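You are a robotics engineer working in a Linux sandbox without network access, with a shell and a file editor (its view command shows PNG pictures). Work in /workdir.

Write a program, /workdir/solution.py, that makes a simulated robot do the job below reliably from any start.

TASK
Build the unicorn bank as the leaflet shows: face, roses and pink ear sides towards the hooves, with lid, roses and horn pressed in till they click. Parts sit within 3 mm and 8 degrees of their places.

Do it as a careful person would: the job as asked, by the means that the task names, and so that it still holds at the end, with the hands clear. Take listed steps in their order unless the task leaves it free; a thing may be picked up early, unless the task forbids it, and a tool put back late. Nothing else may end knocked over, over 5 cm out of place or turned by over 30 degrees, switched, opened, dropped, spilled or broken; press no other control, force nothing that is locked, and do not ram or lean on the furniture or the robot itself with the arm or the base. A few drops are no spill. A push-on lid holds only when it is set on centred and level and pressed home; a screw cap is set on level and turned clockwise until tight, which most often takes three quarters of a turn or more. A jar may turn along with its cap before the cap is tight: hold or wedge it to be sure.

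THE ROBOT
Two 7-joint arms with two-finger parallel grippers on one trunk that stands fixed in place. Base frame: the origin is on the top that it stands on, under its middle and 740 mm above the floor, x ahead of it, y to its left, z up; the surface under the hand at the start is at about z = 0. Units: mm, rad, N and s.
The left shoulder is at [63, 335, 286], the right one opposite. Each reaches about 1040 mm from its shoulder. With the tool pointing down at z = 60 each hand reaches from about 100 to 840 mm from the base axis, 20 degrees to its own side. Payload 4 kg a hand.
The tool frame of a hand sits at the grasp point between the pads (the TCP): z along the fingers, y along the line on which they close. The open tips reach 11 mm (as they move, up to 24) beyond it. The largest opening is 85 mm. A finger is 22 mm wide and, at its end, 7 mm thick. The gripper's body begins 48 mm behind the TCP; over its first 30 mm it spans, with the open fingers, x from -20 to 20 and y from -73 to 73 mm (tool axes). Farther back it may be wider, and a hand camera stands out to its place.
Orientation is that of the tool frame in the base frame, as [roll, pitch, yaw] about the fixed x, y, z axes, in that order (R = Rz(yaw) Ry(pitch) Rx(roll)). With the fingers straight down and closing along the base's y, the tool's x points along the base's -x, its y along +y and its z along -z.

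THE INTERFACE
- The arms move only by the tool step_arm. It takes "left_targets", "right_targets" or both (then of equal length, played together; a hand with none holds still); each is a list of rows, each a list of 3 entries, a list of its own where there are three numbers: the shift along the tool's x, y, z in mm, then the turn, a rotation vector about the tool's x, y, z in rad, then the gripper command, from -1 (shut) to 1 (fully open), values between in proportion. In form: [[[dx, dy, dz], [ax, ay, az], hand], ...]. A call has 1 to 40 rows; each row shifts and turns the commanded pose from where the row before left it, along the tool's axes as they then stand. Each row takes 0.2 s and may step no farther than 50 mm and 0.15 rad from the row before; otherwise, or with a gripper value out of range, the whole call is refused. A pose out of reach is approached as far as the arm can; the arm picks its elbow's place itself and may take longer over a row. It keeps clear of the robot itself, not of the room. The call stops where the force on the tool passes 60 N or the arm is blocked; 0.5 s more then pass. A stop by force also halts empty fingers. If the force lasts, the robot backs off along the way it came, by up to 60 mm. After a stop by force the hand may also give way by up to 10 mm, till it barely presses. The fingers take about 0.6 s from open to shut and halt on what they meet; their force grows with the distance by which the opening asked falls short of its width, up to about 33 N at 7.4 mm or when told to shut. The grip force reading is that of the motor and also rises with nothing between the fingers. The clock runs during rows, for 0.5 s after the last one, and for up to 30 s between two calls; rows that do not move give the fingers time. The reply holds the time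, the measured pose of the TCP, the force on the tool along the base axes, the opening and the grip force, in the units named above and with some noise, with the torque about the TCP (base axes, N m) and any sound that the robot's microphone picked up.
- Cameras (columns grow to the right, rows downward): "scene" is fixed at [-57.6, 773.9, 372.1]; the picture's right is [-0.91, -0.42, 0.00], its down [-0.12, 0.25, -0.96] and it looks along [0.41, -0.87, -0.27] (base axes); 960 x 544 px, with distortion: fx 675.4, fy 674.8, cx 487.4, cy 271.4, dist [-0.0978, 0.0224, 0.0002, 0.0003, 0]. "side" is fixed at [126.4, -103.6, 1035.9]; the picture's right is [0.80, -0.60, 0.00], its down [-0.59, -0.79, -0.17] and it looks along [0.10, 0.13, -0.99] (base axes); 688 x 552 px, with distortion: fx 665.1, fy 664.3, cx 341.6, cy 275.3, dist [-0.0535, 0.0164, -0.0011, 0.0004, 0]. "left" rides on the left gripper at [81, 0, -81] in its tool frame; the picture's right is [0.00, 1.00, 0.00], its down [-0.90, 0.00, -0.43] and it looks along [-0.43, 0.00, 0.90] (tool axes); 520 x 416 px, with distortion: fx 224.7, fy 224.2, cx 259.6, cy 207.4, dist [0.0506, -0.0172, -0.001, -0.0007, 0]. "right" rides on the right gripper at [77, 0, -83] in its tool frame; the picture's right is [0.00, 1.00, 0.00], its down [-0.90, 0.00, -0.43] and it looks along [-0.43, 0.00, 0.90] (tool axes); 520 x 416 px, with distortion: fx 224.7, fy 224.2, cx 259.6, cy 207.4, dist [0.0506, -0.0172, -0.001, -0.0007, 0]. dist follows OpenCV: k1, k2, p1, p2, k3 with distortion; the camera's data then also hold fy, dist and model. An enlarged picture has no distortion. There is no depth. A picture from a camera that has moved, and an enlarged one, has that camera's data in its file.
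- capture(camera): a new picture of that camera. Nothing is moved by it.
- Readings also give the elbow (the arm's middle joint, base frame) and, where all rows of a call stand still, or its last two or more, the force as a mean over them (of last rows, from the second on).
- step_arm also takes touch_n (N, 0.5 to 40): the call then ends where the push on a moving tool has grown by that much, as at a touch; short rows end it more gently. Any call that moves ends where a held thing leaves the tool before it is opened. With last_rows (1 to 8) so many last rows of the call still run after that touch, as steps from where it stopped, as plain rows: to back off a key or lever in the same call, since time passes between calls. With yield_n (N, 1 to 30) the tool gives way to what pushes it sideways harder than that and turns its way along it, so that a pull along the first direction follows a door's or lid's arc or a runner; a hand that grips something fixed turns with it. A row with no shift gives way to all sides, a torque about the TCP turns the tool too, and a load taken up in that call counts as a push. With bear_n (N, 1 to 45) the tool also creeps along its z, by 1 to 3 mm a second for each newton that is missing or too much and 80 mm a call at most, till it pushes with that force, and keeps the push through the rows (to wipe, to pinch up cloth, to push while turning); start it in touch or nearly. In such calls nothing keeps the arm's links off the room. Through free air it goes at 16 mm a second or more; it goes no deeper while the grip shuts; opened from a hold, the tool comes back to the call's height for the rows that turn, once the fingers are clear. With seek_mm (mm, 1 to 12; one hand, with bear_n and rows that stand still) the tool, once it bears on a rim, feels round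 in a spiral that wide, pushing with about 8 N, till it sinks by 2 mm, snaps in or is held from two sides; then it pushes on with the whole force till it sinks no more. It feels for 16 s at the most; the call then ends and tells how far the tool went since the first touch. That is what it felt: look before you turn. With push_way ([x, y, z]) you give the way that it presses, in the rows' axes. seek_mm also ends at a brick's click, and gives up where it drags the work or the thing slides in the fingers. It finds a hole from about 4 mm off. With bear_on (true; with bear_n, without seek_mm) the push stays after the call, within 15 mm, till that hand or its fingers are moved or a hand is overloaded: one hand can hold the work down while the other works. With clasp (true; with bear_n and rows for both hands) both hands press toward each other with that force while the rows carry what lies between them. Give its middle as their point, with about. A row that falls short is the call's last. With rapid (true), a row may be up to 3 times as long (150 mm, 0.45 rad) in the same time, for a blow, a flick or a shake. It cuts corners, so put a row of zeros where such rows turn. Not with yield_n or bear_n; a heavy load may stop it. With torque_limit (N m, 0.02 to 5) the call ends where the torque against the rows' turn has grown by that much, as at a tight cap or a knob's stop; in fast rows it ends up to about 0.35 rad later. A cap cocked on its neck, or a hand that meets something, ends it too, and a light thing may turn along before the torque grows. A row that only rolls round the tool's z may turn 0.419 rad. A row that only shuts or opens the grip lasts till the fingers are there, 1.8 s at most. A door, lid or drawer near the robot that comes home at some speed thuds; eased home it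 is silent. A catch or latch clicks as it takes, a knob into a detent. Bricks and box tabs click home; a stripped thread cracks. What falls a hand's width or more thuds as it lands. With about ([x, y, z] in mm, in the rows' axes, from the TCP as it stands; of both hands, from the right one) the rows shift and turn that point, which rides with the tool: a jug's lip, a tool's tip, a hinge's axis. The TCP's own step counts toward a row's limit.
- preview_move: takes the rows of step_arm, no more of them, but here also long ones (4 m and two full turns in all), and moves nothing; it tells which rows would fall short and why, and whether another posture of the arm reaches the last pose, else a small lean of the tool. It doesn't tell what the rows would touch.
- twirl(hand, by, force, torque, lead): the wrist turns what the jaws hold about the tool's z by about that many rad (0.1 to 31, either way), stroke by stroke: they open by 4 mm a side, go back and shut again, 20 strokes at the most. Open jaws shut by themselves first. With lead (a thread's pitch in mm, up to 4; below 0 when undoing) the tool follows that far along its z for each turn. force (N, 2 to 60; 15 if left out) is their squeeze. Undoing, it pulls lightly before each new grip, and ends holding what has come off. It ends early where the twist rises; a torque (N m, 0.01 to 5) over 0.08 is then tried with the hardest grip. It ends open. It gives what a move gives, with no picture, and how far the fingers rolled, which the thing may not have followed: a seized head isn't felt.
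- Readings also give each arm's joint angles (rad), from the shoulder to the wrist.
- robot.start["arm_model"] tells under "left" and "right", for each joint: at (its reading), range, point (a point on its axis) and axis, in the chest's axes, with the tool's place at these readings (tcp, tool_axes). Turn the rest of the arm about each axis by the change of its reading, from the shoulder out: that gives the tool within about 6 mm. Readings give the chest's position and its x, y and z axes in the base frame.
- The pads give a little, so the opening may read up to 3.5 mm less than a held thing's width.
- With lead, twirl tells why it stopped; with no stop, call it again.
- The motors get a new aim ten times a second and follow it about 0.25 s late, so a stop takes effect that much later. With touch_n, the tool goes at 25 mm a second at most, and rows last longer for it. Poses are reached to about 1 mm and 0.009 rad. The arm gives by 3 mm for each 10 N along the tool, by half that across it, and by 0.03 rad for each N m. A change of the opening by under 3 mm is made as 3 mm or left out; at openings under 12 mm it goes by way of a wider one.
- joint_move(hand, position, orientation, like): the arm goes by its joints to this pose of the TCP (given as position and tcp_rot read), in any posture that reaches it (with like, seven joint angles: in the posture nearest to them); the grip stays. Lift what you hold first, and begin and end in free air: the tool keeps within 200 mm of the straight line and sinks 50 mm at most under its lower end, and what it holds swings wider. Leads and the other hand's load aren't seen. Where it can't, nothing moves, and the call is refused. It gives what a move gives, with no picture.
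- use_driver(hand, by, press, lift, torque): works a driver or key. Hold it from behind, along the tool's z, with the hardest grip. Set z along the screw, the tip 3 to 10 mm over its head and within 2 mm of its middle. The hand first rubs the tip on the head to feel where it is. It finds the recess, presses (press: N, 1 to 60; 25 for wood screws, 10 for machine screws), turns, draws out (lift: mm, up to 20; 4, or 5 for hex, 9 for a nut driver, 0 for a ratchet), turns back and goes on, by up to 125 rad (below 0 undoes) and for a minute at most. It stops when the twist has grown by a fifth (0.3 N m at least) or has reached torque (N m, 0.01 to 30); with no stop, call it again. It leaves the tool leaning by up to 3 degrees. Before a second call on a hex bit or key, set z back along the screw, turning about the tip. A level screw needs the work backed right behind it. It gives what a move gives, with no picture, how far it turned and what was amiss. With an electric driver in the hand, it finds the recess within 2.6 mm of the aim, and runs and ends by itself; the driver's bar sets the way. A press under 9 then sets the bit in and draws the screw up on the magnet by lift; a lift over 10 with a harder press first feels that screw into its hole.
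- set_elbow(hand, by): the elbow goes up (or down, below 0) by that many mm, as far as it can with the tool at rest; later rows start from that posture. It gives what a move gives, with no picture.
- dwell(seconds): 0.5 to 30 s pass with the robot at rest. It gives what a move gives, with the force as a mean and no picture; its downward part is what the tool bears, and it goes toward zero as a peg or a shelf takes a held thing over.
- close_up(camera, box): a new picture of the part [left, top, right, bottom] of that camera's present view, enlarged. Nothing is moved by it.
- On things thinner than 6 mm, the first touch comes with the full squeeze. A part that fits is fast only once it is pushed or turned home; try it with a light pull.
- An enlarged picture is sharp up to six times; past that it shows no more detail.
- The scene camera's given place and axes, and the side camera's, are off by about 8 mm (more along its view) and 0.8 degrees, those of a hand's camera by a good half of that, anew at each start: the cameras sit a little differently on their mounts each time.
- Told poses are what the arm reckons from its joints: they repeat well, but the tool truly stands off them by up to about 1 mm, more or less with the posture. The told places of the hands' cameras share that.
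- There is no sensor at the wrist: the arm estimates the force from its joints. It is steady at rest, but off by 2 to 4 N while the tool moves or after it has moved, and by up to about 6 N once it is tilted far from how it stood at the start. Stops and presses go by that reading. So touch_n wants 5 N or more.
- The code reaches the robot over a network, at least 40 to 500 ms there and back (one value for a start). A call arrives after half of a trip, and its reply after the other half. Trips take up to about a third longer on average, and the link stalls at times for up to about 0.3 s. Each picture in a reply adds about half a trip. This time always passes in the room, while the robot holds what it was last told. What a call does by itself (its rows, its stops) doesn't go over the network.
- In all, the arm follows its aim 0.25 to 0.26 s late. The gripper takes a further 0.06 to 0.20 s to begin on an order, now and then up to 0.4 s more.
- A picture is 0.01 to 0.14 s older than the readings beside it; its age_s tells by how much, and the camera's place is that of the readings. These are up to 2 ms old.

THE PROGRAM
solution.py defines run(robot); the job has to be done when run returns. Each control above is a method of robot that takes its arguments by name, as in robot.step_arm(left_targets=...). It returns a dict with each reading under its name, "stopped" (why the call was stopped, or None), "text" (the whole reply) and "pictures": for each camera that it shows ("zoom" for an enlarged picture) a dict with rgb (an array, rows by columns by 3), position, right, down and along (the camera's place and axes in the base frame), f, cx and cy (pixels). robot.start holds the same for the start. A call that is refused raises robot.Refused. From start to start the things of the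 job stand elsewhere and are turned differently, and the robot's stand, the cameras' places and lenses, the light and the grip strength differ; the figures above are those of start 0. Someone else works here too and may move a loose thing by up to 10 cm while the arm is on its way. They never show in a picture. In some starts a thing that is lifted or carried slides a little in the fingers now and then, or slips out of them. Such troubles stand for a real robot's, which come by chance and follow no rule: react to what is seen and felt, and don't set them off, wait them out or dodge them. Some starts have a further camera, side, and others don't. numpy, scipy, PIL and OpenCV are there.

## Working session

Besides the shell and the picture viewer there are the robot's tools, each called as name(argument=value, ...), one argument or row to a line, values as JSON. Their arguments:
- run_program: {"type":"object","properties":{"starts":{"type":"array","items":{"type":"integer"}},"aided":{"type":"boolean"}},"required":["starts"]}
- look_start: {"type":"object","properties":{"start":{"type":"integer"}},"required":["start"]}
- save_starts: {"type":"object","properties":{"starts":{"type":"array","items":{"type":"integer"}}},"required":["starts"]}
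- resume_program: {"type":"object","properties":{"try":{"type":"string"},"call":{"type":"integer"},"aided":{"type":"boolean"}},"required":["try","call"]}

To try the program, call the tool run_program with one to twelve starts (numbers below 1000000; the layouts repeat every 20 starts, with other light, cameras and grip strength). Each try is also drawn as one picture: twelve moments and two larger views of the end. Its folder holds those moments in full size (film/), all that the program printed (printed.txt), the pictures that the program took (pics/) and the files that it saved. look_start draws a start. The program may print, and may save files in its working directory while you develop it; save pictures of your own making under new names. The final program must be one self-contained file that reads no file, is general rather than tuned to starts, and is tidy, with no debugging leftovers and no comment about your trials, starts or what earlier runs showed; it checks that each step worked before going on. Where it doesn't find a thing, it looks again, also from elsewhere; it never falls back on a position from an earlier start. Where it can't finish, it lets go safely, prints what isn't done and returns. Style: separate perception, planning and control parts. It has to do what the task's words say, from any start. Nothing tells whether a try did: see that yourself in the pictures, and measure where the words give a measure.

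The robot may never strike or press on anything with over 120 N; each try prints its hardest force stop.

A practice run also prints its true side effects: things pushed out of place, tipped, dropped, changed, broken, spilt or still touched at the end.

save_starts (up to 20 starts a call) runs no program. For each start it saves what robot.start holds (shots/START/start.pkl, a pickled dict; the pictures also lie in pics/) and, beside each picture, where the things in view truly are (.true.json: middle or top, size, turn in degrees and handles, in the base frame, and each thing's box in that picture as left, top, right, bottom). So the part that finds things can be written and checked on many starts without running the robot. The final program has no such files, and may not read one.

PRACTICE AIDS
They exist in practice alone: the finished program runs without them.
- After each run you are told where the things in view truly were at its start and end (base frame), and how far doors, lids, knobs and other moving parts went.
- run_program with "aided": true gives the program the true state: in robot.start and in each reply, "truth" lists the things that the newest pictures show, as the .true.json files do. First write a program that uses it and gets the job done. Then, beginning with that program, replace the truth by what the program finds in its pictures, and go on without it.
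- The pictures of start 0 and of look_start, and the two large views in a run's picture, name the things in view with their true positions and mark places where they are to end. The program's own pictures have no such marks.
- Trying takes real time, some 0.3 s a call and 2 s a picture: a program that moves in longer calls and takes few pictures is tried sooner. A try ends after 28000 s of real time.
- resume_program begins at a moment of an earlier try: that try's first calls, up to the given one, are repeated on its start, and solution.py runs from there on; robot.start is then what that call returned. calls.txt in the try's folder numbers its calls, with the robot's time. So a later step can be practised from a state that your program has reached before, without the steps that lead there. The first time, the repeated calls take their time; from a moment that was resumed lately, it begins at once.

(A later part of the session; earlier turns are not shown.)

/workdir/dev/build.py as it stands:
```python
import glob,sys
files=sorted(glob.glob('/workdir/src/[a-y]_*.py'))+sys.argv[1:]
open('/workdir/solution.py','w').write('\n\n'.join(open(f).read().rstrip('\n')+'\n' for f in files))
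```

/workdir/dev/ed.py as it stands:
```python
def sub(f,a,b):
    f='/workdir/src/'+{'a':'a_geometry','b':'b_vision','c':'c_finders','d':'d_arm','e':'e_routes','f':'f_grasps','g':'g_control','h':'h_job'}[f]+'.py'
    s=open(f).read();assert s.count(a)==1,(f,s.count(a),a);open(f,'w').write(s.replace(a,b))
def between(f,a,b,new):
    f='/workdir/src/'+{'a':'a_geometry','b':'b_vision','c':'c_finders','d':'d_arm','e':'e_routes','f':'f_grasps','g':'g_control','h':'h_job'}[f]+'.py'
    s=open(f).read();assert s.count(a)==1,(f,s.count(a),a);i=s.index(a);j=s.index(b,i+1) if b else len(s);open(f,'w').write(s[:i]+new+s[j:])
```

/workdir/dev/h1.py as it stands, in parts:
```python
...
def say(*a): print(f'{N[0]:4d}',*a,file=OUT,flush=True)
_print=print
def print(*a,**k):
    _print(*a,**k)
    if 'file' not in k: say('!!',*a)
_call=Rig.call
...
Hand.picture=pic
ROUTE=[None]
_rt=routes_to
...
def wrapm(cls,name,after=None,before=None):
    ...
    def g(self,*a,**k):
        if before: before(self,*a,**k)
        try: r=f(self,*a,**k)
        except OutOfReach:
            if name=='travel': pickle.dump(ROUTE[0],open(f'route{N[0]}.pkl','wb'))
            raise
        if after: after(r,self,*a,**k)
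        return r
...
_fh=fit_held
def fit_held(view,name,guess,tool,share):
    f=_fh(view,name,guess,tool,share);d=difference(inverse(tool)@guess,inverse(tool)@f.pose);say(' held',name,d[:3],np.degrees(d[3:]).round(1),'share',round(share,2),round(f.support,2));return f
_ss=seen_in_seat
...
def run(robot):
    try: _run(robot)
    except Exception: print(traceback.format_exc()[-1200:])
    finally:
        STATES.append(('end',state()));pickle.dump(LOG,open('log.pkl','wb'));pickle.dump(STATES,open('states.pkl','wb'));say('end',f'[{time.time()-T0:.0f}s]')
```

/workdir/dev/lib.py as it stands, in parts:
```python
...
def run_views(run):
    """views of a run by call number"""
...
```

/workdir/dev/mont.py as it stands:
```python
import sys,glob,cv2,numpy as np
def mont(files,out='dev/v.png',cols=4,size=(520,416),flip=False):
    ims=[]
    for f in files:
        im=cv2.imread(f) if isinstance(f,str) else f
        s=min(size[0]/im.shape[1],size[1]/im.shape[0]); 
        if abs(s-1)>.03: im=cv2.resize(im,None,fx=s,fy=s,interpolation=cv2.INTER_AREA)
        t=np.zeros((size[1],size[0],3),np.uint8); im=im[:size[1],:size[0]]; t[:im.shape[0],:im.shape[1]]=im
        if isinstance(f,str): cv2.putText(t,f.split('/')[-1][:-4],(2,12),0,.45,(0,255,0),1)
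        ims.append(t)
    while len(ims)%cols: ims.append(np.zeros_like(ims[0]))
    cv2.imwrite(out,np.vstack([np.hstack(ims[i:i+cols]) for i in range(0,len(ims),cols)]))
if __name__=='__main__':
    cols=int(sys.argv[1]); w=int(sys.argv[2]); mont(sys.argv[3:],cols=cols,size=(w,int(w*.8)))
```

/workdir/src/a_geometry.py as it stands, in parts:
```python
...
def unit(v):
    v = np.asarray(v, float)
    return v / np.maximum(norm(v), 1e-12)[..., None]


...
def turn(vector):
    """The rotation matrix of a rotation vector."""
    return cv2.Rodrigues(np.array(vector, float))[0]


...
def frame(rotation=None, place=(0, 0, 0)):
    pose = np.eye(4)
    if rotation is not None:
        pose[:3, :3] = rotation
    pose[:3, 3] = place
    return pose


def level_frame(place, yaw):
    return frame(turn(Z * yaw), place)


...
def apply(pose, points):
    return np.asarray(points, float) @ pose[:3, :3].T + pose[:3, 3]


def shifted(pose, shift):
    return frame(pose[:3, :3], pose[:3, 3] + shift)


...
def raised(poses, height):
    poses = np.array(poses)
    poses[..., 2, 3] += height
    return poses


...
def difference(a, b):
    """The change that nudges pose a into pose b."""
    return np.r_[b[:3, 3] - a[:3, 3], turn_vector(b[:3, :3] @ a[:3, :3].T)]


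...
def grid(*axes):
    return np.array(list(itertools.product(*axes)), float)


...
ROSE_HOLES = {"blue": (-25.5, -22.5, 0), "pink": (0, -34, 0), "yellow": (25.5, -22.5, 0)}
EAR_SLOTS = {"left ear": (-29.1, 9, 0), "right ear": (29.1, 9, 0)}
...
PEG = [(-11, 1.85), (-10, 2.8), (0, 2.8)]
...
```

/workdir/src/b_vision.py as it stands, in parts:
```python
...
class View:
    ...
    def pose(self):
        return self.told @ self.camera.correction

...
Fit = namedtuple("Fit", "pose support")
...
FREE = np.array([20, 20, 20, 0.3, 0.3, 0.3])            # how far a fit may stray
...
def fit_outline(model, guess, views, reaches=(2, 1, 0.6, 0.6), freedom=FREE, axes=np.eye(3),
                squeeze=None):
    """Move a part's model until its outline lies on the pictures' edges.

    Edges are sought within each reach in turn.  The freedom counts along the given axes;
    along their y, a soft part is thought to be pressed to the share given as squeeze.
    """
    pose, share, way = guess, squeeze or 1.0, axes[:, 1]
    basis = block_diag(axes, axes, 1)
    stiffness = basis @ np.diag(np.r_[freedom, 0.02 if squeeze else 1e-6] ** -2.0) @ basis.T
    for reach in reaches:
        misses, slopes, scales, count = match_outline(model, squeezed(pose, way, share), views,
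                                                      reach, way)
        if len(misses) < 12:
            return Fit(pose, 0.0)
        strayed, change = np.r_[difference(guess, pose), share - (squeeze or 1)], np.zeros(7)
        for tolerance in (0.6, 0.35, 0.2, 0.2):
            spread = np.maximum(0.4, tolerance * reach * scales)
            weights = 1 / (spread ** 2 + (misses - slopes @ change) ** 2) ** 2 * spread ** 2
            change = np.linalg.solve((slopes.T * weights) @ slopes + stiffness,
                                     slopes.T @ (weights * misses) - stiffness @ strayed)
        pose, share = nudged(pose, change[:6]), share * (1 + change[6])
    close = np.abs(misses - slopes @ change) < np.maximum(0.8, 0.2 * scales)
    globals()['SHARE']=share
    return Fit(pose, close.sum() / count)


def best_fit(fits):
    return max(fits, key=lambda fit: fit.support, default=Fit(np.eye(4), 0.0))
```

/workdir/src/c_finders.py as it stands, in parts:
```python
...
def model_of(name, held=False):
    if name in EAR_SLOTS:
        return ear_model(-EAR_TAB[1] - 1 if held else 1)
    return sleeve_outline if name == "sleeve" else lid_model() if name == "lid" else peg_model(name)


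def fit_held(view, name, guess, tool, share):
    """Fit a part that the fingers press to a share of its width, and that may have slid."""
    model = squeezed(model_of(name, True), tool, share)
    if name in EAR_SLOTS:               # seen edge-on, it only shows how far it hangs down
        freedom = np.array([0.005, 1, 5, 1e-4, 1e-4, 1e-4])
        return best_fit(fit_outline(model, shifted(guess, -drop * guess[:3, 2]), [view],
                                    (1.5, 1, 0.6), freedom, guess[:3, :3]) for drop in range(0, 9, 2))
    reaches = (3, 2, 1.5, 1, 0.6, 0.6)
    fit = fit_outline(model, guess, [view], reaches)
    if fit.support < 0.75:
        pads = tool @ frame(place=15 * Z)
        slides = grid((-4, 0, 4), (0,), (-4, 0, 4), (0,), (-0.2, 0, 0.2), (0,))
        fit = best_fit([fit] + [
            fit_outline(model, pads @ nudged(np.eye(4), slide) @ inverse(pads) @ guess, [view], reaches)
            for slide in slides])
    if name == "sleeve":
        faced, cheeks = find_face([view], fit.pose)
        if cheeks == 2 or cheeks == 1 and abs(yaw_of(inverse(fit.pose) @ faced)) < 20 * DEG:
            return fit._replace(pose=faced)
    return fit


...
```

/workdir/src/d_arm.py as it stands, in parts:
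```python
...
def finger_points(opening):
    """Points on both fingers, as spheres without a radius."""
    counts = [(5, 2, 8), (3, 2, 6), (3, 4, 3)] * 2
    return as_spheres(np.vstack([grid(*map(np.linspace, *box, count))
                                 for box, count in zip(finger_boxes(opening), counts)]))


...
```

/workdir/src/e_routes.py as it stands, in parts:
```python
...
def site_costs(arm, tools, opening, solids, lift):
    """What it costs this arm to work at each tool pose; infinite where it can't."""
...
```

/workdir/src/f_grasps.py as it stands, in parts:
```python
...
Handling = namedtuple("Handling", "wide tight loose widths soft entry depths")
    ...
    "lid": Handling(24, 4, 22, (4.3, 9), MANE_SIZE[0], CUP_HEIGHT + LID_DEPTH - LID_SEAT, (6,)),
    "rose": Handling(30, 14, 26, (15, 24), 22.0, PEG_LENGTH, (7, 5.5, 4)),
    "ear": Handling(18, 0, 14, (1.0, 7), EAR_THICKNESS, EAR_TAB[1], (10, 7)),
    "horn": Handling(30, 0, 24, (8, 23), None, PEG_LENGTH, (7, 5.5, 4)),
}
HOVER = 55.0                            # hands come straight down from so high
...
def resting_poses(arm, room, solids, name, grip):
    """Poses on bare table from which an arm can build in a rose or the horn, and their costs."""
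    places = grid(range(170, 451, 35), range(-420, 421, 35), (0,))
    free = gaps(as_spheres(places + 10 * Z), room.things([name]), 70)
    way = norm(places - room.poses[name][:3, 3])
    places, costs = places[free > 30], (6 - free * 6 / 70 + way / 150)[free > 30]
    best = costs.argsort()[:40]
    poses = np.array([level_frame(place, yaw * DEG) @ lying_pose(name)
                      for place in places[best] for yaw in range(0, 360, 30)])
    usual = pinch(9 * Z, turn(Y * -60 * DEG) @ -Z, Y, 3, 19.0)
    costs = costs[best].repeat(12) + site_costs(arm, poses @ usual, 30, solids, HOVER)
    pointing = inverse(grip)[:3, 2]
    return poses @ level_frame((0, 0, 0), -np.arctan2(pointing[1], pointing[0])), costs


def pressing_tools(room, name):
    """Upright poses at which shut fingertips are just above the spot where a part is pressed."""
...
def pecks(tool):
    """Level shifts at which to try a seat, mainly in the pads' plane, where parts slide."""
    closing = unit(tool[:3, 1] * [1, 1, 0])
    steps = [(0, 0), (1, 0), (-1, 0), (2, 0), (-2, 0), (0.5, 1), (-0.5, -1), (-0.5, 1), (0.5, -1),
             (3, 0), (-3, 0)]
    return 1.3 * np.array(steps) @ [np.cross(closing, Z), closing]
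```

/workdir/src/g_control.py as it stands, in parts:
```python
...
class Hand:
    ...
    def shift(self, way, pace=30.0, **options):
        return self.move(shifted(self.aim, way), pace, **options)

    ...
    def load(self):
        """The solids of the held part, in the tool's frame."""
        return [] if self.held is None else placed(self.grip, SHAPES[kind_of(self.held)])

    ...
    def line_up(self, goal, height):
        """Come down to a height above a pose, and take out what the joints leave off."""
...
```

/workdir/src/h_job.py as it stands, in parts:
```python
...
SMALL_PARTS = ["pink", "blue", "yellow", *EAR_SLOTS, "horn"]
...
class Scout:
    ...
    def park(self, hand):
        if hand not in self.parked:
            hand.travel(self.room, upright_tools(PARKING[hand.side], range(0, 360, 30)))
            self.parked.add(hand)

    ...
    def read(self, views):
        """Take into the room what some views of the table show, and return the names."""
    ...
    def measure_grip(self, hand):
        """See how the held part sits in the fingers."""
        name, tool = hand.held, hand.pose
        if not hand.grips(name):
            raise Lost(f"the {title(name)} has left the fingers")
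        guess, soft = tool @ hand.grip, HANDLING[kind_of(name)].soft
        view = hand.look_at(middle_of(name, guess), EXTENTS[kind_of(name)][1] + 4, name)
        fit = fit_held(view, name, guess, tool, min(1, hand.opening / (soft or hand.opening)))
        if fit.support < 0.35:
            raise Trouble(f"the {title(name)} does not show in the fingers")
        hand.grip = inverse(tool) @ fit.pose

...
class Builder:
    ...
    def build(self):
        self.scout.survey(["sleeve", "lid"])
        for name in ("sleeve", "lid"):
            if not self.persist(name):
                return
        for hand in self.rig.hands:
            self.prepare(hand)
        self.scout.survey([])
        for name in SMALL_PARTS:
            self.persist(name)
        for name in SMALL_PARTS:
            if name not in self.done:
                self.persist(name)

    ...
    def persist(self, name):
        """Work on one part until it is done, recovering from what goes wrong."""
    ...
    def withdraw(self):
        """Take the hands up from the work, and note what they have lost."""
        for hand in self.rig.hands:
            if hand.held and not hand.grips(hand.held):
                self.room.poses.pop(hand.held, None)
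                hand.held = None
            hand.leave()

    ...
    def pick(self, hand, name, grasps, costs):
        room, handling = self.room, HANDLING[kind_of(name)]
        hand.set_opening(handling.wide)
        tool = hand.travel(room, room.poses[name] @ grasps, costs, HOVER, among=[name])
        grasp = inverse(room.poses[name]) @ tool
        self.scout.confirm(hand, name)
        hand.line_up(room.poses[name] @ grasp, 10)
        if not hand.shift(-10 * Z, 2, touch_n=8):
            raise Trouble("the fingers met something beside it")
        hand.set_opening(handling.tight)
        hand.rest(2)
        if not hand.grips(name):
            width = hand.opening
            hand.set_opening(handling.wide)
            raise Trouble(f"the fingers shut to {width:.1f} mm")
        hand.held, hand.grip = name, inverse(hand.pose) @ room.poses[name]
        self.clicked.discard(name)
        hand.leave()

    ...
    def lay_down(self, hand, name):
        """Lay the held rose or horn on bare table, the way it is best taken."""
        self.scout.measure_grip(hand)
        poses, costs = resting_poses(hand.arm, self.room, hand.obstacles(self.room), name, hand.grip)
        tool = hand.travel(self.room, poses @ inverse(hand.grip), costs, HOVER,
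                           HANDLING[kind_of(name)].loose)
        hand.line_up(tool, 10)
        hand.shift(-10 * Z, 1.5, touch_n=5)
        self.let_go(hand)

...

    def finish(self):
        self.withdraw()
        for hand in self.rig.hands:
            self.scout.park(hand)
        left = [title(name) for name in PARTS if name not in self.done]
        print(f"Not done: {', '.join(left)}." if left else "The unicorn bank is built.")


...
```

View /workdir/dev/v.png

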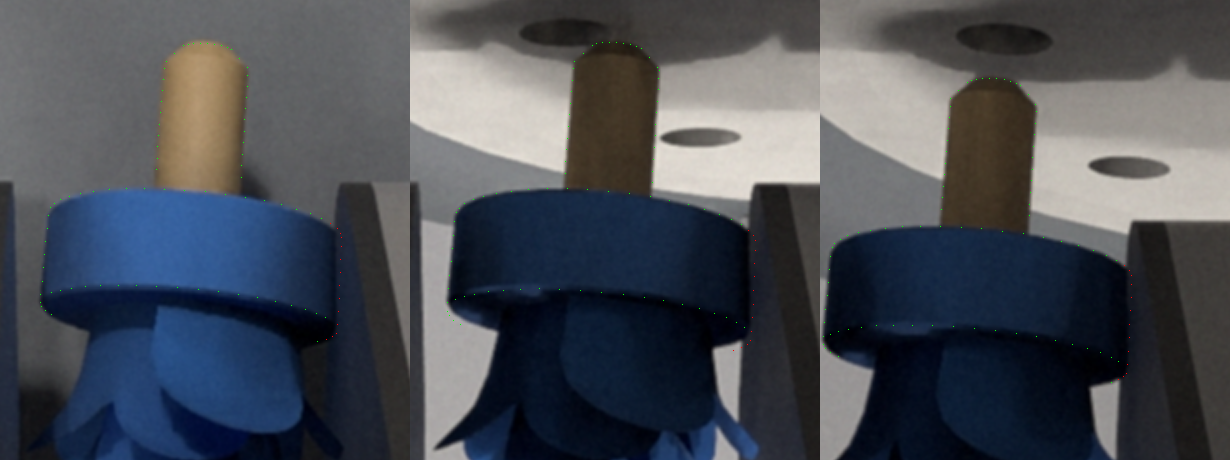

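```bash
cd /workdir && for r in runs/007_* runs/010_*; do echo $r $(stat -c %y $r/pics/$(ls $r/pics | head -1) | cut -c12-19) $(stat -c %y $r/calls.txt | cut -c12-19) $(stat -c %y $r/printed.txt | cut -c12-19) $(wc -l < $r/calls.txt) $(tail -1 $r/calls.txt); done; awk '{d=$2-p;p=$2;t[$4]+=d;n[$4]++} END{for(k in t)print k,n[k],t[k]}' <(head -152 runs/027_start9/calls.txt); free -g | head -2
```

```text
runs/007_start0 00:00:00 00:00:00 08:05:14 18 18 17.8 s close_up
runs/007_start1 00:00:00 00:00:00 08:04:43 18 18 20.7 s close_up
runs/007_start2 00:00:00 00:00:00 08:05:33 18 18 18.5 s close_up
runs/007_start3 00:00:00 00:00:00 08:04:45 18 18 24.3 s close_up
runs/007_start4 00:00:00 00:00:00 08:04:47 18 18 18.5 s close_up
runs/007_start5 00:00:00 00:00:00 08:05:34 18 18 18.4 s close_up
runs/007_start6 00:00:00 00:00:00 08:04:45 18 18 18.4 s close_up
runs/007_start7 00:00:00 00:00:00 08:05:09 18 18 25.4 s close_up
runs/007_start8 00:00:00 00:00:00 08:05:11 18 18 20.5 s close_up
runs/007_start9 00:00:00 00:00:00 08:05:14 18 18 18.9 s close_up
runs/010_start12 00:00:00 00:00:00 08:24:47 26 26 59.7 s close_up
runs/010_start16 00:00:00 00:00:00 08:24:51 30 30 63.9 s close_up
runs/010_start18 00:00:00 00:00:00 08:24:51 27 27 63.1 s close_up
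runs/010_start2 00:00:00 00:00:00 08:25:25 26 26 52.3 s close_up
runs/010_start4 00:00:00 00:00:00 08:25:27 28 28 56.2 s close_up
runs/010_start5 00:00:00 00:00:00 08:25:40 9 9 10.6 s joint_move
runs/010_start7 00:00:00 00:00:00 08:25:24 25 25 80.1 s close_up
runs/010_start9 00:00:00 00:00:00 08:24:49 27 27 59.6 s close_up
joint_move 44 201.2
step_arm 69 116.1
close_up 39 6.3
               total        used        free      shared  buff/cache   available
Mem:               3           0           3           0           0           3
```

```bash
cd /workdir && python3 - <<'EOF'
import sys;sys.path.insert(0,'dev')
from ed import *
sub('b',"    globals()['SHARE']=share\n","")
between('c','def fit_held','    if name == "sleeve":\n        faced','''def fit_held(view, name, guess, tool, squeeze):
    """Fit a part that may have slid in the fingers, and that they may press out of shape.

    An ear, seen edge-on, only shows how far it hangs down.  A rose does not show how far off it
    is, since its width gives way.
    """
    model, closing = model_of(name, True), tool[:3, 1]
    if name in EAR_SLOTS:
        freedom = np.array([0.005, 1, 5, 1e-4, 1e-4, 1e-4])
        return best_fit(fit_outline(model, shifted(guess, -drop * guess[:3, 2]), [view],
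                                    (1.5, 1, 0.6), freedom, guess[:3, :3], squeeze)
                        for drop in range(0, 9, 2))
    across = unit(np.cross(closing, guess[:3, 3] - view.eye))
    axes = np.column_stack([across, closing, np.cross(across, closing)])
    freedom = FREE * [1, 1, 0.004 if name in ROSE_HOLES else 1, 1, 1, 1]
    pads = tool @ frame(place=15 * Z)
    fit = Fit(guess, 0.0)
    for slide, tilt in grid((0, -3, 3, -6, 6), (0, -0.2, 0.2)):
        if fit.support < 0.75:
            start = shifted(pads @ frame(turn(Y * tilt)) @ inverse(pads) @ guess, slide * across)
            fit = best_fit([fit, fit_outline(model, start, [view], (3, 2, 1.5, 1, 0.6, 0.6),
                                             freedom, axes, squeeze)])
''')
sub('h','''tool, min(1, hand.opening / (soft or hand.opening)))''','''tool, soft and min(1, hand.opening / soft))''')
sub('f','''(15, 24), 22.0, PEG''','''(15, 25), 21.3, PEG''')
sub('f','''"horn": Handling(30, 0, 24, (8, 23), None,''','''"horn": Handling(30, 0, 24, (6, 23), 1.0,''')
sub('f','''    costs = costs[best].repeat(12) + site_costs(arm, poses @ usual, 30, solids, HOVER)
    pointing = inverse(grip)[:3, 2]
    return poses @ level_frame((0, 0, 0), -np.arctan2(pointing[1], pointing[0])), costs
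''','''    costs = costs[best].repeat(12) + site_costs(arm, poses @ usual, 30, solids, HOVER)
    pointing = inverse(grip)[:3, 2]
    poses = poses @ level_frame((0, 0, 0), -np.arctan2(pointing[1], pointing[0]))
    lowest = apply(poses[0] @ inverse(grip), finger_points(26)[:, :3])[:, 2].min()
    return raised(poses, max(0, 1 - lowest)), costs
''')
sub('f','''(3, 0), (-3, 0)]''','''(3, 0), (-3, 0), (1.5, 1), (-1.5, -1), (-1.5, 1), (1.5, -1), (4, 0), (-4, 0)]''')
sub('h','''        self.scout.measure_grip(hand)
        poses, costs = resting_poses(''','''        poses, costs = resting_poses(''')
sub('h','''        hand.line_up(room.poses[name] @ grasp, 10)
        if not hand.shift(-10 * Z, 2, touch_n=8):
            raise''','''        tool = room.poses[name] @ grasp
        hand.line_up(tool, 10)
        if not hand.shift(-10 * Z, 2, touch_n=6) and hand.pose[2, 3] > tool[2, 3] + 1.5:
            raise''')
between('h','    def finish(self):','        left = [','''    def finish(self):
        self.withdraw()
        for hand in self.rig.hands:
            with contextlib.suppress(Trouble):
                self.scout.park(hand)
''')
sub('h','''        for name in SMALL_PARTS:
            self.persist(name)
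''','''        for name in SMALL_PARTS:
            if not self.persist(name) and any(hand.held for hand in self.rig.hands):
                return
''')
s=open('dev/h1.py').read()
s=s.replace("round(share,2)","round(share or 0,2)").replace("if name=='travel': pickle","if name=='travel' and len(ROUTED)<4: ROUTED.append(1);pickle").replace("ROUTE=[None]","ROUTE=[None];ROUTED=[]")
s=s.replace("""    _print(*a,**k)
    if 'file' not in k: say('!!',*a)""","""    if 'file' in k or a[0].startswith(('Not done','The uni')) or '.py' in a[0]: _print(*a,**k)
    if 'file' not in k: say('!!',*a)""").replace("a[0].startswith","str(a[0]).startswith").replace("in a[0]:","in str(a[0]):").replace("[-1200:]","[-500:]")
open('dev/h1.py','w').write(s)
EOF
python3 dev/build.py dev/h1.py && cat > dev/t31.py <<'EOF'
from lib import *
run='/workdir/runs/027_start9'
V=run_views(run);S=pickle.load(open(run+'/states.pkl','rb'))
for lab,i,h,name,ks,sq in(('lay_down',0,1,'pink',(152,153,200,235),19.2/21.3),('set_in',0,0,'sleeve',(43,48),None),('set_in',1,0,'lid',(77,83),.6)):
  grip=[x for l,x in S if l==lab][i]['hands'][h][5]
  for k in ks:
    v=V[k];f=fit_held(v,name,v.tool@grip,v.tool,sq);d=difference(grip,inverse(v.tool)@f.pose);print(name,k,d[:3],np.degrees(d[3:]),f.support)
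EOF
python3 dev/t31.py
```

```text
pink 152 [ 0.086 -0.229 -0.434] [1.139 0.024 0.196] 0.759493670886076
pink 153 [-0.114 -0.167 -0.049] [-8.992  1.184 -2.169] 0.7307692307692307
pink 200 [-0.249 -0.397 -0.213] [ 0.618 -1.415  0.698] 0.8271604938271605
pink 235 [-0.25  -0.442 -0.213] [-6.994 -2.09  -1.435] 0.825
sleeve 43 [ 0.319 -0.561  4.225] [0.101 1.543 0.401] 0.819672131147541
sleeve 48 [-0.394 -0.737  5.183] [-0.27   1.497  0.961] 0.7449392712550608
lid 77 [ 0.341 -0.787 -0.288] [ 0.405 -0.105  0.141] 0.9473684210526315
lid 83 [-0.089 -0.853  0.19 ] [-0.063 -0.069  0.038] 0.9429824561403509
```

run_program(
  starts=[3,12,14,18],
)

```text
start 3: the program ran to its end; ended at 1166 s after 590 calls; force stops 0; side effects: none; picture: runs/028_start3/film.png
truly, at the start (base frame, mm): bank cup middle [334.0, 164.0, 45.0], turned -103.0 degrees; face sleeve middle [409.0, 302.0, 49.0], turned 168.0 degrees; foam ear middle [367.0, 5.0, 35.0], turned -92.0 degrees; foam ear middle [365.0, -50.0, 35.0], turned -92.0 degrees; maned bank lid middle [413.0, 462.0, 28.0], turned 43.0 degrees; peg rose middle [229.0, -69.0, 19.0], turned 6.0 degrees; peg rose middle [449.0, 200.0, 10.0], turned 58.0 degrees; peg rose middle [260.0, -130.0, 19.0], turned 68.0 degrees; peg horn middle [421.0, -53.0, 17.0], turned -87.0 degrees; bank second parts board middle [325.0, -48.0, 11.0], turned -92.0 degrees; bank first parts board middle [330.0, 390.0, 5.0], turned -95.0 degrees; leaflet middle [618.0, 178.0, 133.0], turned -89.0 degrees
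truly, at the end (base frame, mm): bank cup middle [333.0, 163.0, 45.0], turned -100.0 degrees; face sleeve middle [341.0, 162.0, 47.0], turned -100.0 degrees; foam ear middle [355.0, 189.0, 108.0], turned -100.0 degrees; foam ear middle [346.0, 131.0, 108.0], turned -100.0 degrees; maned bank lid middle [341.0, 162.0, 99.0], turned -100.0 degrees; peg rose middle [324.0, 191.0, 96.0], turned 162.0 degrees; peg rose middle [308.0, 168.0, 96.0], turned 144.0 degrees; peg rose middle [315.0, 140.0, 96.0], turned -143.0 degrees; peg horn middle [338.0, 162.0, 117.0], turned -141.0 degrees; bank first parts board middle [330.0, 390.0, 5.0], turned -95.0 degrees
The unicorn bank is built.

start 12: the program ran to its end; ended at 717 s after 360 calls; force stops 0; side effects: kit bank ear0 is still touched; picture: runs/028_start12/film.png
truly, at the start (base frame, mm): bank cup middle [290.0, -28.0, 45.0], turned -91.0 degrees; face sleeve middle [355.0, 299.0, 48.0], turned 47.0 degrees; foam ear middle [365.0, -200.0, 35.0], turned -90.0 degrees; foam ear middle [365.0, -255.0, 35.0], turned -90.0 degrees; maned bank lid middle [190.0, 173.0, 28.0], turned 146.0 degrees; peg rose middle [454.0, -346.0, 10.0], turned -177.0 degrees; peg rose middle [184.0, -165.0, 10.0], turned -28.0 degrees; peg rose middle [228.0, -283.0, 19.0], turned 18.0 degrees; peg horn middle [351.0, -132.0, 8.0], turned 13.0 degrees; leaflet middle [554.0, -51.0, 133.0], turned -91.0 degrees; bank second parts board middle [325.0, -255.0, 11.0], turned -90.0 degrees; bank first parts board middle [285.0, 177.0, 5.0], turned -89.0 degrees
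truly, at the end (base frame, mm): bank cup middle [290.0, -28.0, 45.0], turned -90.0 degrees; face sleeve middle [299.0, -29.0, 47.0], turned -90.0 degrees; foam ear middle [302.0, -440.0, 381.0], turned -150.0 degrees; foam ear middle [365.0, -255.0, 35.0], turned -90.0 degrees; maned bank lid middle [298.0, -29.0, 100.0], turned -91.0 degrees; peg rose middle [276.0, -3.0, 97.0], turned 16.0 degrees; peg rose middle [264.0, -28.0, 97.0], turned -153.0 degrees; peg rose middle [276.0, -54.0, 97.0], turned -134.0 degrees; peg horn middle [351.0, -132.0, 8.0], turned 13.0 degrees; bank second parts board middle [325.0, -255.0, 11.0], turned -90.0 degrees
Not done: left ear, right ear, horn.

start 14: the program ran to its end; ended at 830 s after 424 calls; force stops 0; side effects: kit bank ear0 is still touched; picture: runs/028_start14/film.png
truly, at the start (base frame, mm): bank cup middle [362.0, -35.0, 45.0], turned -91.0 degrees; face sleeve middle [408.0, 172.0, 52.0], turned -4.0 degrees; foam ear middle [339.0, -187.0, 35.0], turned -88.0 degrees; foam ear middle [341.0, -242.0, 35.0], turned -88.0 degrees; maned bank lid middle [219.0, 177.0, 28.0], turned -127.0 degrees; peg rose middle [382.0, -390.0, 10.0], turned -89.0 degrees; peg rose middle [240.0, -156.0, 19.0], turned 73.0 degrees; peg rose middle [321.0, -329.0, 19.0], turned 8.0 degrees; peg horn middle [291.0, -155.0, 17.0], turned 59.0 degrees; bank first parts board middle [319.0, 171.0, 5.0], turned -86.0 degrees; bank second parts board middle [301.0, -243.0, 11.0], turned -88.0 degrees; leaflet middle [617.0, -11.0, 133.0], turned -91.0 degrees
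truly, at the end (base frame, mm): bank cup middle [363.0, -37.0, 45.0], turned -91.0 degrees; face sleeve middle [371.0, -37.0, 47.0], turned -91.0 degrees; foam ear middle [303.0, -439.0, 382.0], turned -149.0 degrees; foam ear middle [342.0, -244.0, 35.0], turned -88.0 degrees; maned bank lid middle [371.0, -37.0, 99.0], turned -91.0 degrees; peg rose middle [349.0, -11.0, 96.0], turned 41.0 degrees; peg rose middle [337.0, -36.0, 96.0], turned -5.0 degrees; peg rose middle [348.0, -62.0, 96.0], turned -165.0 degrees; peg horn middle [292.0, -157.0, 17.0], turned 23.0 degrees; bank second parts board middle [302.0, -245.0, 11.0], turned -88.0 degrees
Not done: left ear, right ear, horn.

start 18: the program ran to its end; ended at 754 s after 338 calls; force stops 0; side effects: kit bank ear0 is still touched; picture: runs/028_start18/film.png
truly, at the start (base frame, mm): bank cup middle [305.0, 34.0, 45.0], turned -75.0 degrees; face sleeve middle [384.0, 206.0, 50.0], turned 101.0 degrees; foam ear middle [314.0, -110.0, 35.0], turned -76.0 degrees; foam ear middle [328.0, -163.0, 35.0], turned -76.0 degrees; maned bank lid middle [251.0, 212.0, 28.0], turned -81.0 degrees; peg rose middle [437.0, -31.0, 10.0], turned -73.0 degrees; peg rose middle [181.0, -198.0, 10.0], turned -161.0 degrees; peg rose middle [457.0, -232.0, 10.0], turned 75.0 degrees; peg horn middle [221.0, -225.0, 17.0], turned -116.0 degrees; leaflet middle [596.0, 22.0, 133.0], turned -95.0 degrees; bank first parts board middle [287.0, 260.0, 5.0], turned -81.0 degrees; bank second parts board middle [289.0, -173.0, 11.0], turned -76.0 degrees
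truly, at the end (base frame, mm): bank cup middle [306.0, 34.0, 45.0], turned -74.0 degrees; face sleeve middle [313.0, 36.0, 47.0], turned -52.0 degrees; foam ear middle [300.0, -440.0, 382.0], turned -150.0 degrees; foam ear middle [327.0, -163.0, 35.0], turned -76.0 degrees; maned bank lid middle [313.0, 36.0, 100.0], turned -75.0 degrees; peg rose middle [285.0, 55.0, 97.0], turned 40.0 degrees; peg rose middle [281.0, 27.0, 97.0], turned -6.0 degrees; peg rose middle [298.0, 6.0, 97.0], turned -150.0 degrees; peg horn middle [223.0, -226.0, 17.0], turned -115.0 degrees
Not done: left ear, right ear, horn.
```

```bash
cd /workdir; cat > dev/tr.sh <<'EOF'
#!/bin/bash
# tr.sh run from to
awk -v a=$2 -v b=$3 '$1+0>=a && $1+0<=b' runs/$1/trace.txt | sed -e 's/  */ /g' -e 's/\[ /[/g' -e 's/ \]/]/g' -e "s/stopped in row//; s/# step_arm/#/; s/; th'\]/]/" | cut -c1-${4:-150}
EOF
chmod +x dev/tr.sh; dev/tr.sh 028_start3 130 600
```

```text
 138 read 6 blue [229 -75 11]; board [330 390 0]; cup [343 167 0] -100; horn [422 -19 14]; leaflet [526 177 0]; left ear [367 5 21]; pink [451 198 11]
 138 advance left pink [605s]
 141 fit pink [447. 201.3 8.6] yaw -3.3 tilt 85.6 [0.84 -0.53 0.08] 0.86
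 144 fit pink [447.2 201.3 9.9] yaw -2.4 tilt 85.2 [0.84 -0.53 0.08] 0.89
 144 building_grasps 68 3.3 3.1s
 144 pick left pink [644s]
 151 grasp [4.05 -2.32 9.11] point [0.83 -0.47 -0.31] cam [-0.27 0.15 -0.95] tilt 13
 152 confirm [0.3 -0.21 -0.]
 161 leave left open 21.6 18.6 tips 6.6 [-0.1 -1.2 2.6]
 163 set_in left pink [711s]
 164 held pink [1.34 1.48 0.78] [-4.7 -1.3 4.2] share 1 0.97
 169 fit lid [342.6 162.6 93.7] yaw -102.4 tilt 0.1 0.97
 170 held pink [0.37 -0.62 0.22] [0.6 0.5 -0.] share 1 0.95
 175 # [' 8 (left hand): TOUCH; the']
 175 lower False depth 7.0 off [-0.79 -0.08 7.02] open 22.1 [0.1 -1. -0.3]
 181 lower True depth 7.0 off [-0.28 -0.38 -0.78] open 22.1 [-0.8 -0.4 0.8]
 183 leave left open 26.4 0.0 tips 108.9 [-0.7 -0.8 0.5]
 185 check left pink [813s]
 189 fit lid [341.9 162.3 93.5] yaw -102.1 tilt 0.0 0.99
 189 seated pink 1.0
 189 press left pink [831s]
 195 # [' 14 (left hand): TOUCH]
 201 # ['heard: snap']
 202 leave left open 0.0 20.8 tips 108.6 [-0.8 -0.1 14.]
 204 advance right blue [879s]
 208 fit yellow [257.8 -128. 17.6] yaw -5.7 tilt 86.0 [0.92 -0.37 0.07] 0.79
 210 fit blue [228.4 -65.6 17.8] yaw -9.0 tilt 86.2 [0.1 -0.99 0.07] 0.88
 212 fit blue [228.5 -65.9 18.6] yaw -1.8 tilt 85.3 [0.1 -0.99 0.08] 0.77
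 212 building_grasps 10 6.8 1.0s
 212 pick right blue [921s]
 214 grasp [-0.25 -3.16 9.11] point [-0.07 -0.95 -0.31] cam [0.02 0.31 -0.95] tilt 18
 215 confirm [0.05 -0.05 -0.]
 224 leave right open 21.1 18.5 tips 16.2 [-1.2 -0.1 1.1]
 226 set_in right blue [967s]
 227 held blue [0.59 -0.25 0.39] [3.5 -0.6 1.5] share 0.99 0.87
 233 fit lid [341.1 162.6 93.2] yaw -102.1 tilt 0.0 0.82
 234 held blue [-0.95 0.8 -0.55] [-4.9 -0.1 -1.5] share 0.99 0.87
 237 # [' 12 (right hand): TOUCH; t']
 237 lower False depth 7.0 off [-0.15 0.16 5.65] open 21.6 [-0.9 -1.1 4.5]
 244 # [' 10 (right hand): TOUCH; t']
 244 lower False depth 7.0 off [0.15 -0.33 5.95] open 21.6 [0.4 -1.1 4.4]
 247 # [' 11 (right hand): TOUCH; t']
 247 lower False depth 7.0 off [-0.04 0.35 6.05] open 21.6 [0.1 0.6 5.9]
 254 # [' 12 (right hand): TOUCH; t']
 254 lower False depth 7.0 off [0.54 0.58 6.65] open 21.6 [-0.7 0.4 2.9]
 261 # [' 10 (right hand): TOUCH; t']
 261 lower False depth 7.0 off [0.16 -0.06 6.95] open 21.6 [-0.7 -1. 4.6]
 268 # [' 13 (right hand): TOUCH; t']
 268 lower True depth 7.0 off [0.19 -0.19 4.85] open 21.6 [-1.2 0.5 6.]
 270 leave right open 25.9 0.1 tips 111.2 [-1.3 0.2 4.9]
 272 check right blue [1180s]
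 276 fit lid [341.4 163.3 93.] yaw -101.4 tilt 0.0 1.0
 276 seated blue 1.0
 276 press right blue [1198s]
 287 # [' 15 (right hand): TOUCH; t']
 295 # ['heard: snap']
 296 leave right open 0.0 20.9 tips 108.8 [-2.8 -3.3 11.4]
 298 advance right yellow [1274s]
 300 fit yellow [257.6 -127.8 18.] yaw 6.6 tilt 85.9 [0.92 -0.38 0.07] 0.85
 305 fit yellow [257.7 -127.8 18.6] yaw 7.7 tilt 85.2 [0.92 -0.37 0.08] 0.83
 305 building_grasps 112 3.6 3.3s
 305 pick right yellow [1311s]
 307 grasp [4.05 -2.32 9.11] point [0.83 -0.47 -0.31] cam [-0.27 0.15 -0.95] tilt 13
 308 confirm [-0.05 -0.04 -0.]
 315 leave right open 21.6 19.4 tips 15.1 [-3.1 1. 0.6]
 317 set_in right yellow [1356s]
 318 held yellow [1.44 1.51 0.89] [2.2 -0.9 5.] share 1 0.97
 322 fit lid [341.6 163.2 93.] yaw -101.2 tilt 0.0 0.93
 323 held yellow [-0.91 -0.34 -0.55] [0.4 0.9 -0.1] share 1 0.84
 327 lower True depth 7.0 off [-0.3 -0.15 0.02] open 22.1 [-3. -3.1 1.8]
 329 leave right open 26.4 0.0 tips 107.1 [-2.9 -3.3 1.8]
 331 check right yellow [1426s]
 336 fit lid [342.2 162.9 93.] yaw -100.9 tilt 0.0 1.0
 336 seated yellow 1.0
 336 press right yellow [1444s]
 346 # [' 15 (right hand): TOUCH; t']
 354 # ['heard: snap']
 355 leave right open 0.0 20.7 tips 108.8 [-3.2 -1.9 13.7]
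 357 advance left left ear [1520s]
 362 fit right ear [363.7 -49.6 23.1] yaw -90.9 tilt 1.3 0.85
 364 fit horn [419.9 -29.3 21.4] yaw 5.6 tilt 101.7 [0.05 -0.98 -0.2] 0.74
 366 fit left ear [366.2 5.3 22.6] yaw -91.9 tilt 1.0 0.79
 368 fit left ear [367.5 5.1 20.9] yaw -92.6 tilt 0.2 0.78
 368 building_grasps 9 3.3 0.1s
 368 pick left left ear [1582s]
 370 grasp [-4.51 0. 11.18] point [-0.5 0. -0.87] cam [-0.87 0. 0.5] tilt 30
 371 confirm [-0.1 0.21 -0.]
 380 leave left open 3.2 26.4 tips 31.7 [-0.7 -1.9 -0.3]
 382 set_in left left ear [1629s]
 383 held left ear [-4.59 0.63 7.88] [0. -0. 0.] share 0.8 0.62
 387 fit lid [342.9 162.9 93.3] yaw -100.7 tilt 0.0 0.98
 388 held left ear [-1.24 -0.1 2.13] [0. -0. 0.] share 0.8 0.76
 392 lower True depth 10.0 off [-0.29 0.23 0.22] open 3.2 [-0.1 0.4 0.4]
 394 leave left open 14.1 0.0 tips 118.3 [-0.1 0.6 0.5]
 396 check left left ear [1682s]
 399 fit lid [342.9 162.8 93.2] yaw -100.6 tilt 0.0 0.96
 399 seated left ear (array([-0.69, 0.24, 0.93]), array([0.09, -0.04, 1.22]))
 399 advance right right ear [1707s]
 403 fit horn [416.8 -29. 22.6] yaw -6.4 tilt 102.3 [0.09 -0.97 -0.21] 0.83
 405 fit right ear [362.8 -49.2 22.3] yaw -92.6 tilt 0.9 0.92
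 407 fit right ear [364.4 -49.1 20.1] yaw -92.4 tilt 0.4 0.78
 407 building_grasps 8 3.3 0.0s
 407 pick right right ear [1751s]
 410 grasp [-2.34 -0. 10.28] point [-0.26 -0. -0.97] cam [-0.97 -0. 0.26] tilt 15
 411 confirm [0.01 -0. 0.]
 420 leave right open 3.2 26.2 tips 30.0 [0.8 -0.3 0.7]
 422 set_in right right ear [1792s]
 423 held right ear [-2.48 0.93 9.23] [0. -0. -0.] share 0.8 0.61
 427 fit lid [342.1 163.5 92.9] yaw -100.7 tilt 0.0 0.99
 428 held right ear [-2.38 -0.21 8.86] [0. 0. 0.] share 0.8 0.37
 436 lower True depth 10.0 off [-0.26 -0.12 -0.48] open 3.2 [-1.5 -2.2 0.7]
 438 leave right open 14.1 0.0 tips 123.2 [-1.6 -2.2 0.8]
 440 check right right ear [1870s]
 443 fit lid [342.1 163.4 93.] yaw -100.6 tilt 0.0 0.75
 443 seated right ear (array([-0.41, 0.31, 1.59]), array([-0.16, -0.42, -0.01]))
 443 advance left horn [1882s]
 449 fit horn [417.8 -29.5 20.8] yaw 1.6 tilt 101.5 [0.09 -0.98 -0.2] 0.79
 452 fit horn [417.9 -29.6 22.4] yaw 1.2 tilt 101.6 [0.09 -0.98 -0.2] 0.69
 452 building_grasps 6 8.1 8.9s
 452 pick left horn [1930s]
 454 grasp [-0.66 -4.62 25.12] point [-0.13 -0.93 -0.34] cam [0.05 0.34 -0.94] tilt 34
 455 confirm [-0.2 -0.24 -0.]
 460 leave left open 18.4 30.4 tips 13.3 [-2.1 -0.2 0.4]
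 462 set_in left horn [1979s]
 463 held horn [-3.79 -0.17 6.2] [-9.3 -5.4 -4.2] share 1 0.75
 468 fit lid [343.6 163. 93.5] yaw -100.4 tilt 0.0 0.83
 469 held horn [0.14 -1.57 -0.46] [15.3 1.6 7.1] share 1 0.67
 472 # [' 8 (left hand): TOUCH; the']
 472 lower False depth 7.0 off [0.12 0.42 7.85] open 18.9 [-0.3 -0.9 2.1]
 479 # [' 8 (left hand): TOUCH; the']
 479 lower False depth 7.0 off [0.11 -0.44 7.85] open 18.9 [-1.5 -3.4 0.1]
 484 # [' 7 (left hand): TOUCH; the']
 484 lower False depth 7.0 off [0.24 0.38 7.85] open 18.4 [0.8 -0.1 1.8]
 491 # [' 7 (left hand): TOUCH; the']
 491 lower False depth 7.0 off [-0.31 0.29 7.95] open 18.4 [-0.5 -1.1 1.4]
 494 # [' 7 (left hand): TOUCH; the']
 494 lower False depth 7.0 off [-0.05 0.14 7.95] open 18.4 [-0.5 -1. 0.4]
 501 # [' 8 (left hand): TOUCH; the']
 501 lower False depth 7.0 off [0.48 0.17 7.85] open 18.4 [-0.5 -1.5 1.7]
 508 # [' 8 (left hand): TOUCH; the']
 508 lower False depth 7.0 off [0.57 0.27 7.85] open 18.4 [0.3 -1. 1.6]
 515 # [' 8 (left hand): TOUCH; the']
 515 lower False depth 7.0 off [1.19 0.33 7.95] open 18.4 [1. -0.3 1.9]
 522 # [' 8 (left hand): TOUCH; the']
 522 lower False depth 7.0 off [0.15 0. 7.95] open 18.4 [0.3 -0.3 1.4]
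 529 # [' 7 (left hand): TOUCH; the']
 529 lower False depth 7.0 off [-0.12 0.53 7.95] open 18.4 [-1.1 -0.8 1.2]
 534 # [' 8 (left hand): TOUCH; the']
 534 lower False depth 7.0 off [0.17 0.41 7.95] open 18.4 [0.1 0.2 1.2]
 539 # [' 7 (left hand): TOUCH; the']
 539 lower False depth 7.0 off [-0.04 0.21 8.05] open 18.4 [-0.3 -0.9 1.8]
 546 # [' 8 (left hand): TOUCH; the']
 546 lower False depth 7.0 off [0.38 -0.27 7.95] open 18.4 [0. -0.9 2.9]
 551 # [' 7 (left hand): TOUCH; the']
 551 lower False depth 7.0 off [0.61 0.3 8.15] open 18.4 [0.5 -1. 1.6]
 558 # [' 7 (left hand): TOUCH; the']
 558 lower False depth 7.0 off [0.04 0.44 8.25] open 18.4 [-0.8 -0.5 1.4]
 564 lower True depth 7.0 off [0.46 -0.03 -0.05] open 18.4 [-1.2 -0.5 0.2]
 566 leave left open 24.0 0.0 tips 121.2 [-1.2 -0.5 0.2]
 568 check left horn [2415s]
 572 fit lid [341.9 161.4 93.2] yaw -100.2 tilt 0.0 0.96
 572 seated horn 0.875
 572 press left horn [2432s]
 578 # [' 15 (left hand): TOUCH]
 586 # ['heard: snap']
 587 leave left open 0.0 23.3 tips 151.4 [-1.9 -0.8 16.1]
 590 !! The unicorn bank is built.
 590 end [2504s]
```

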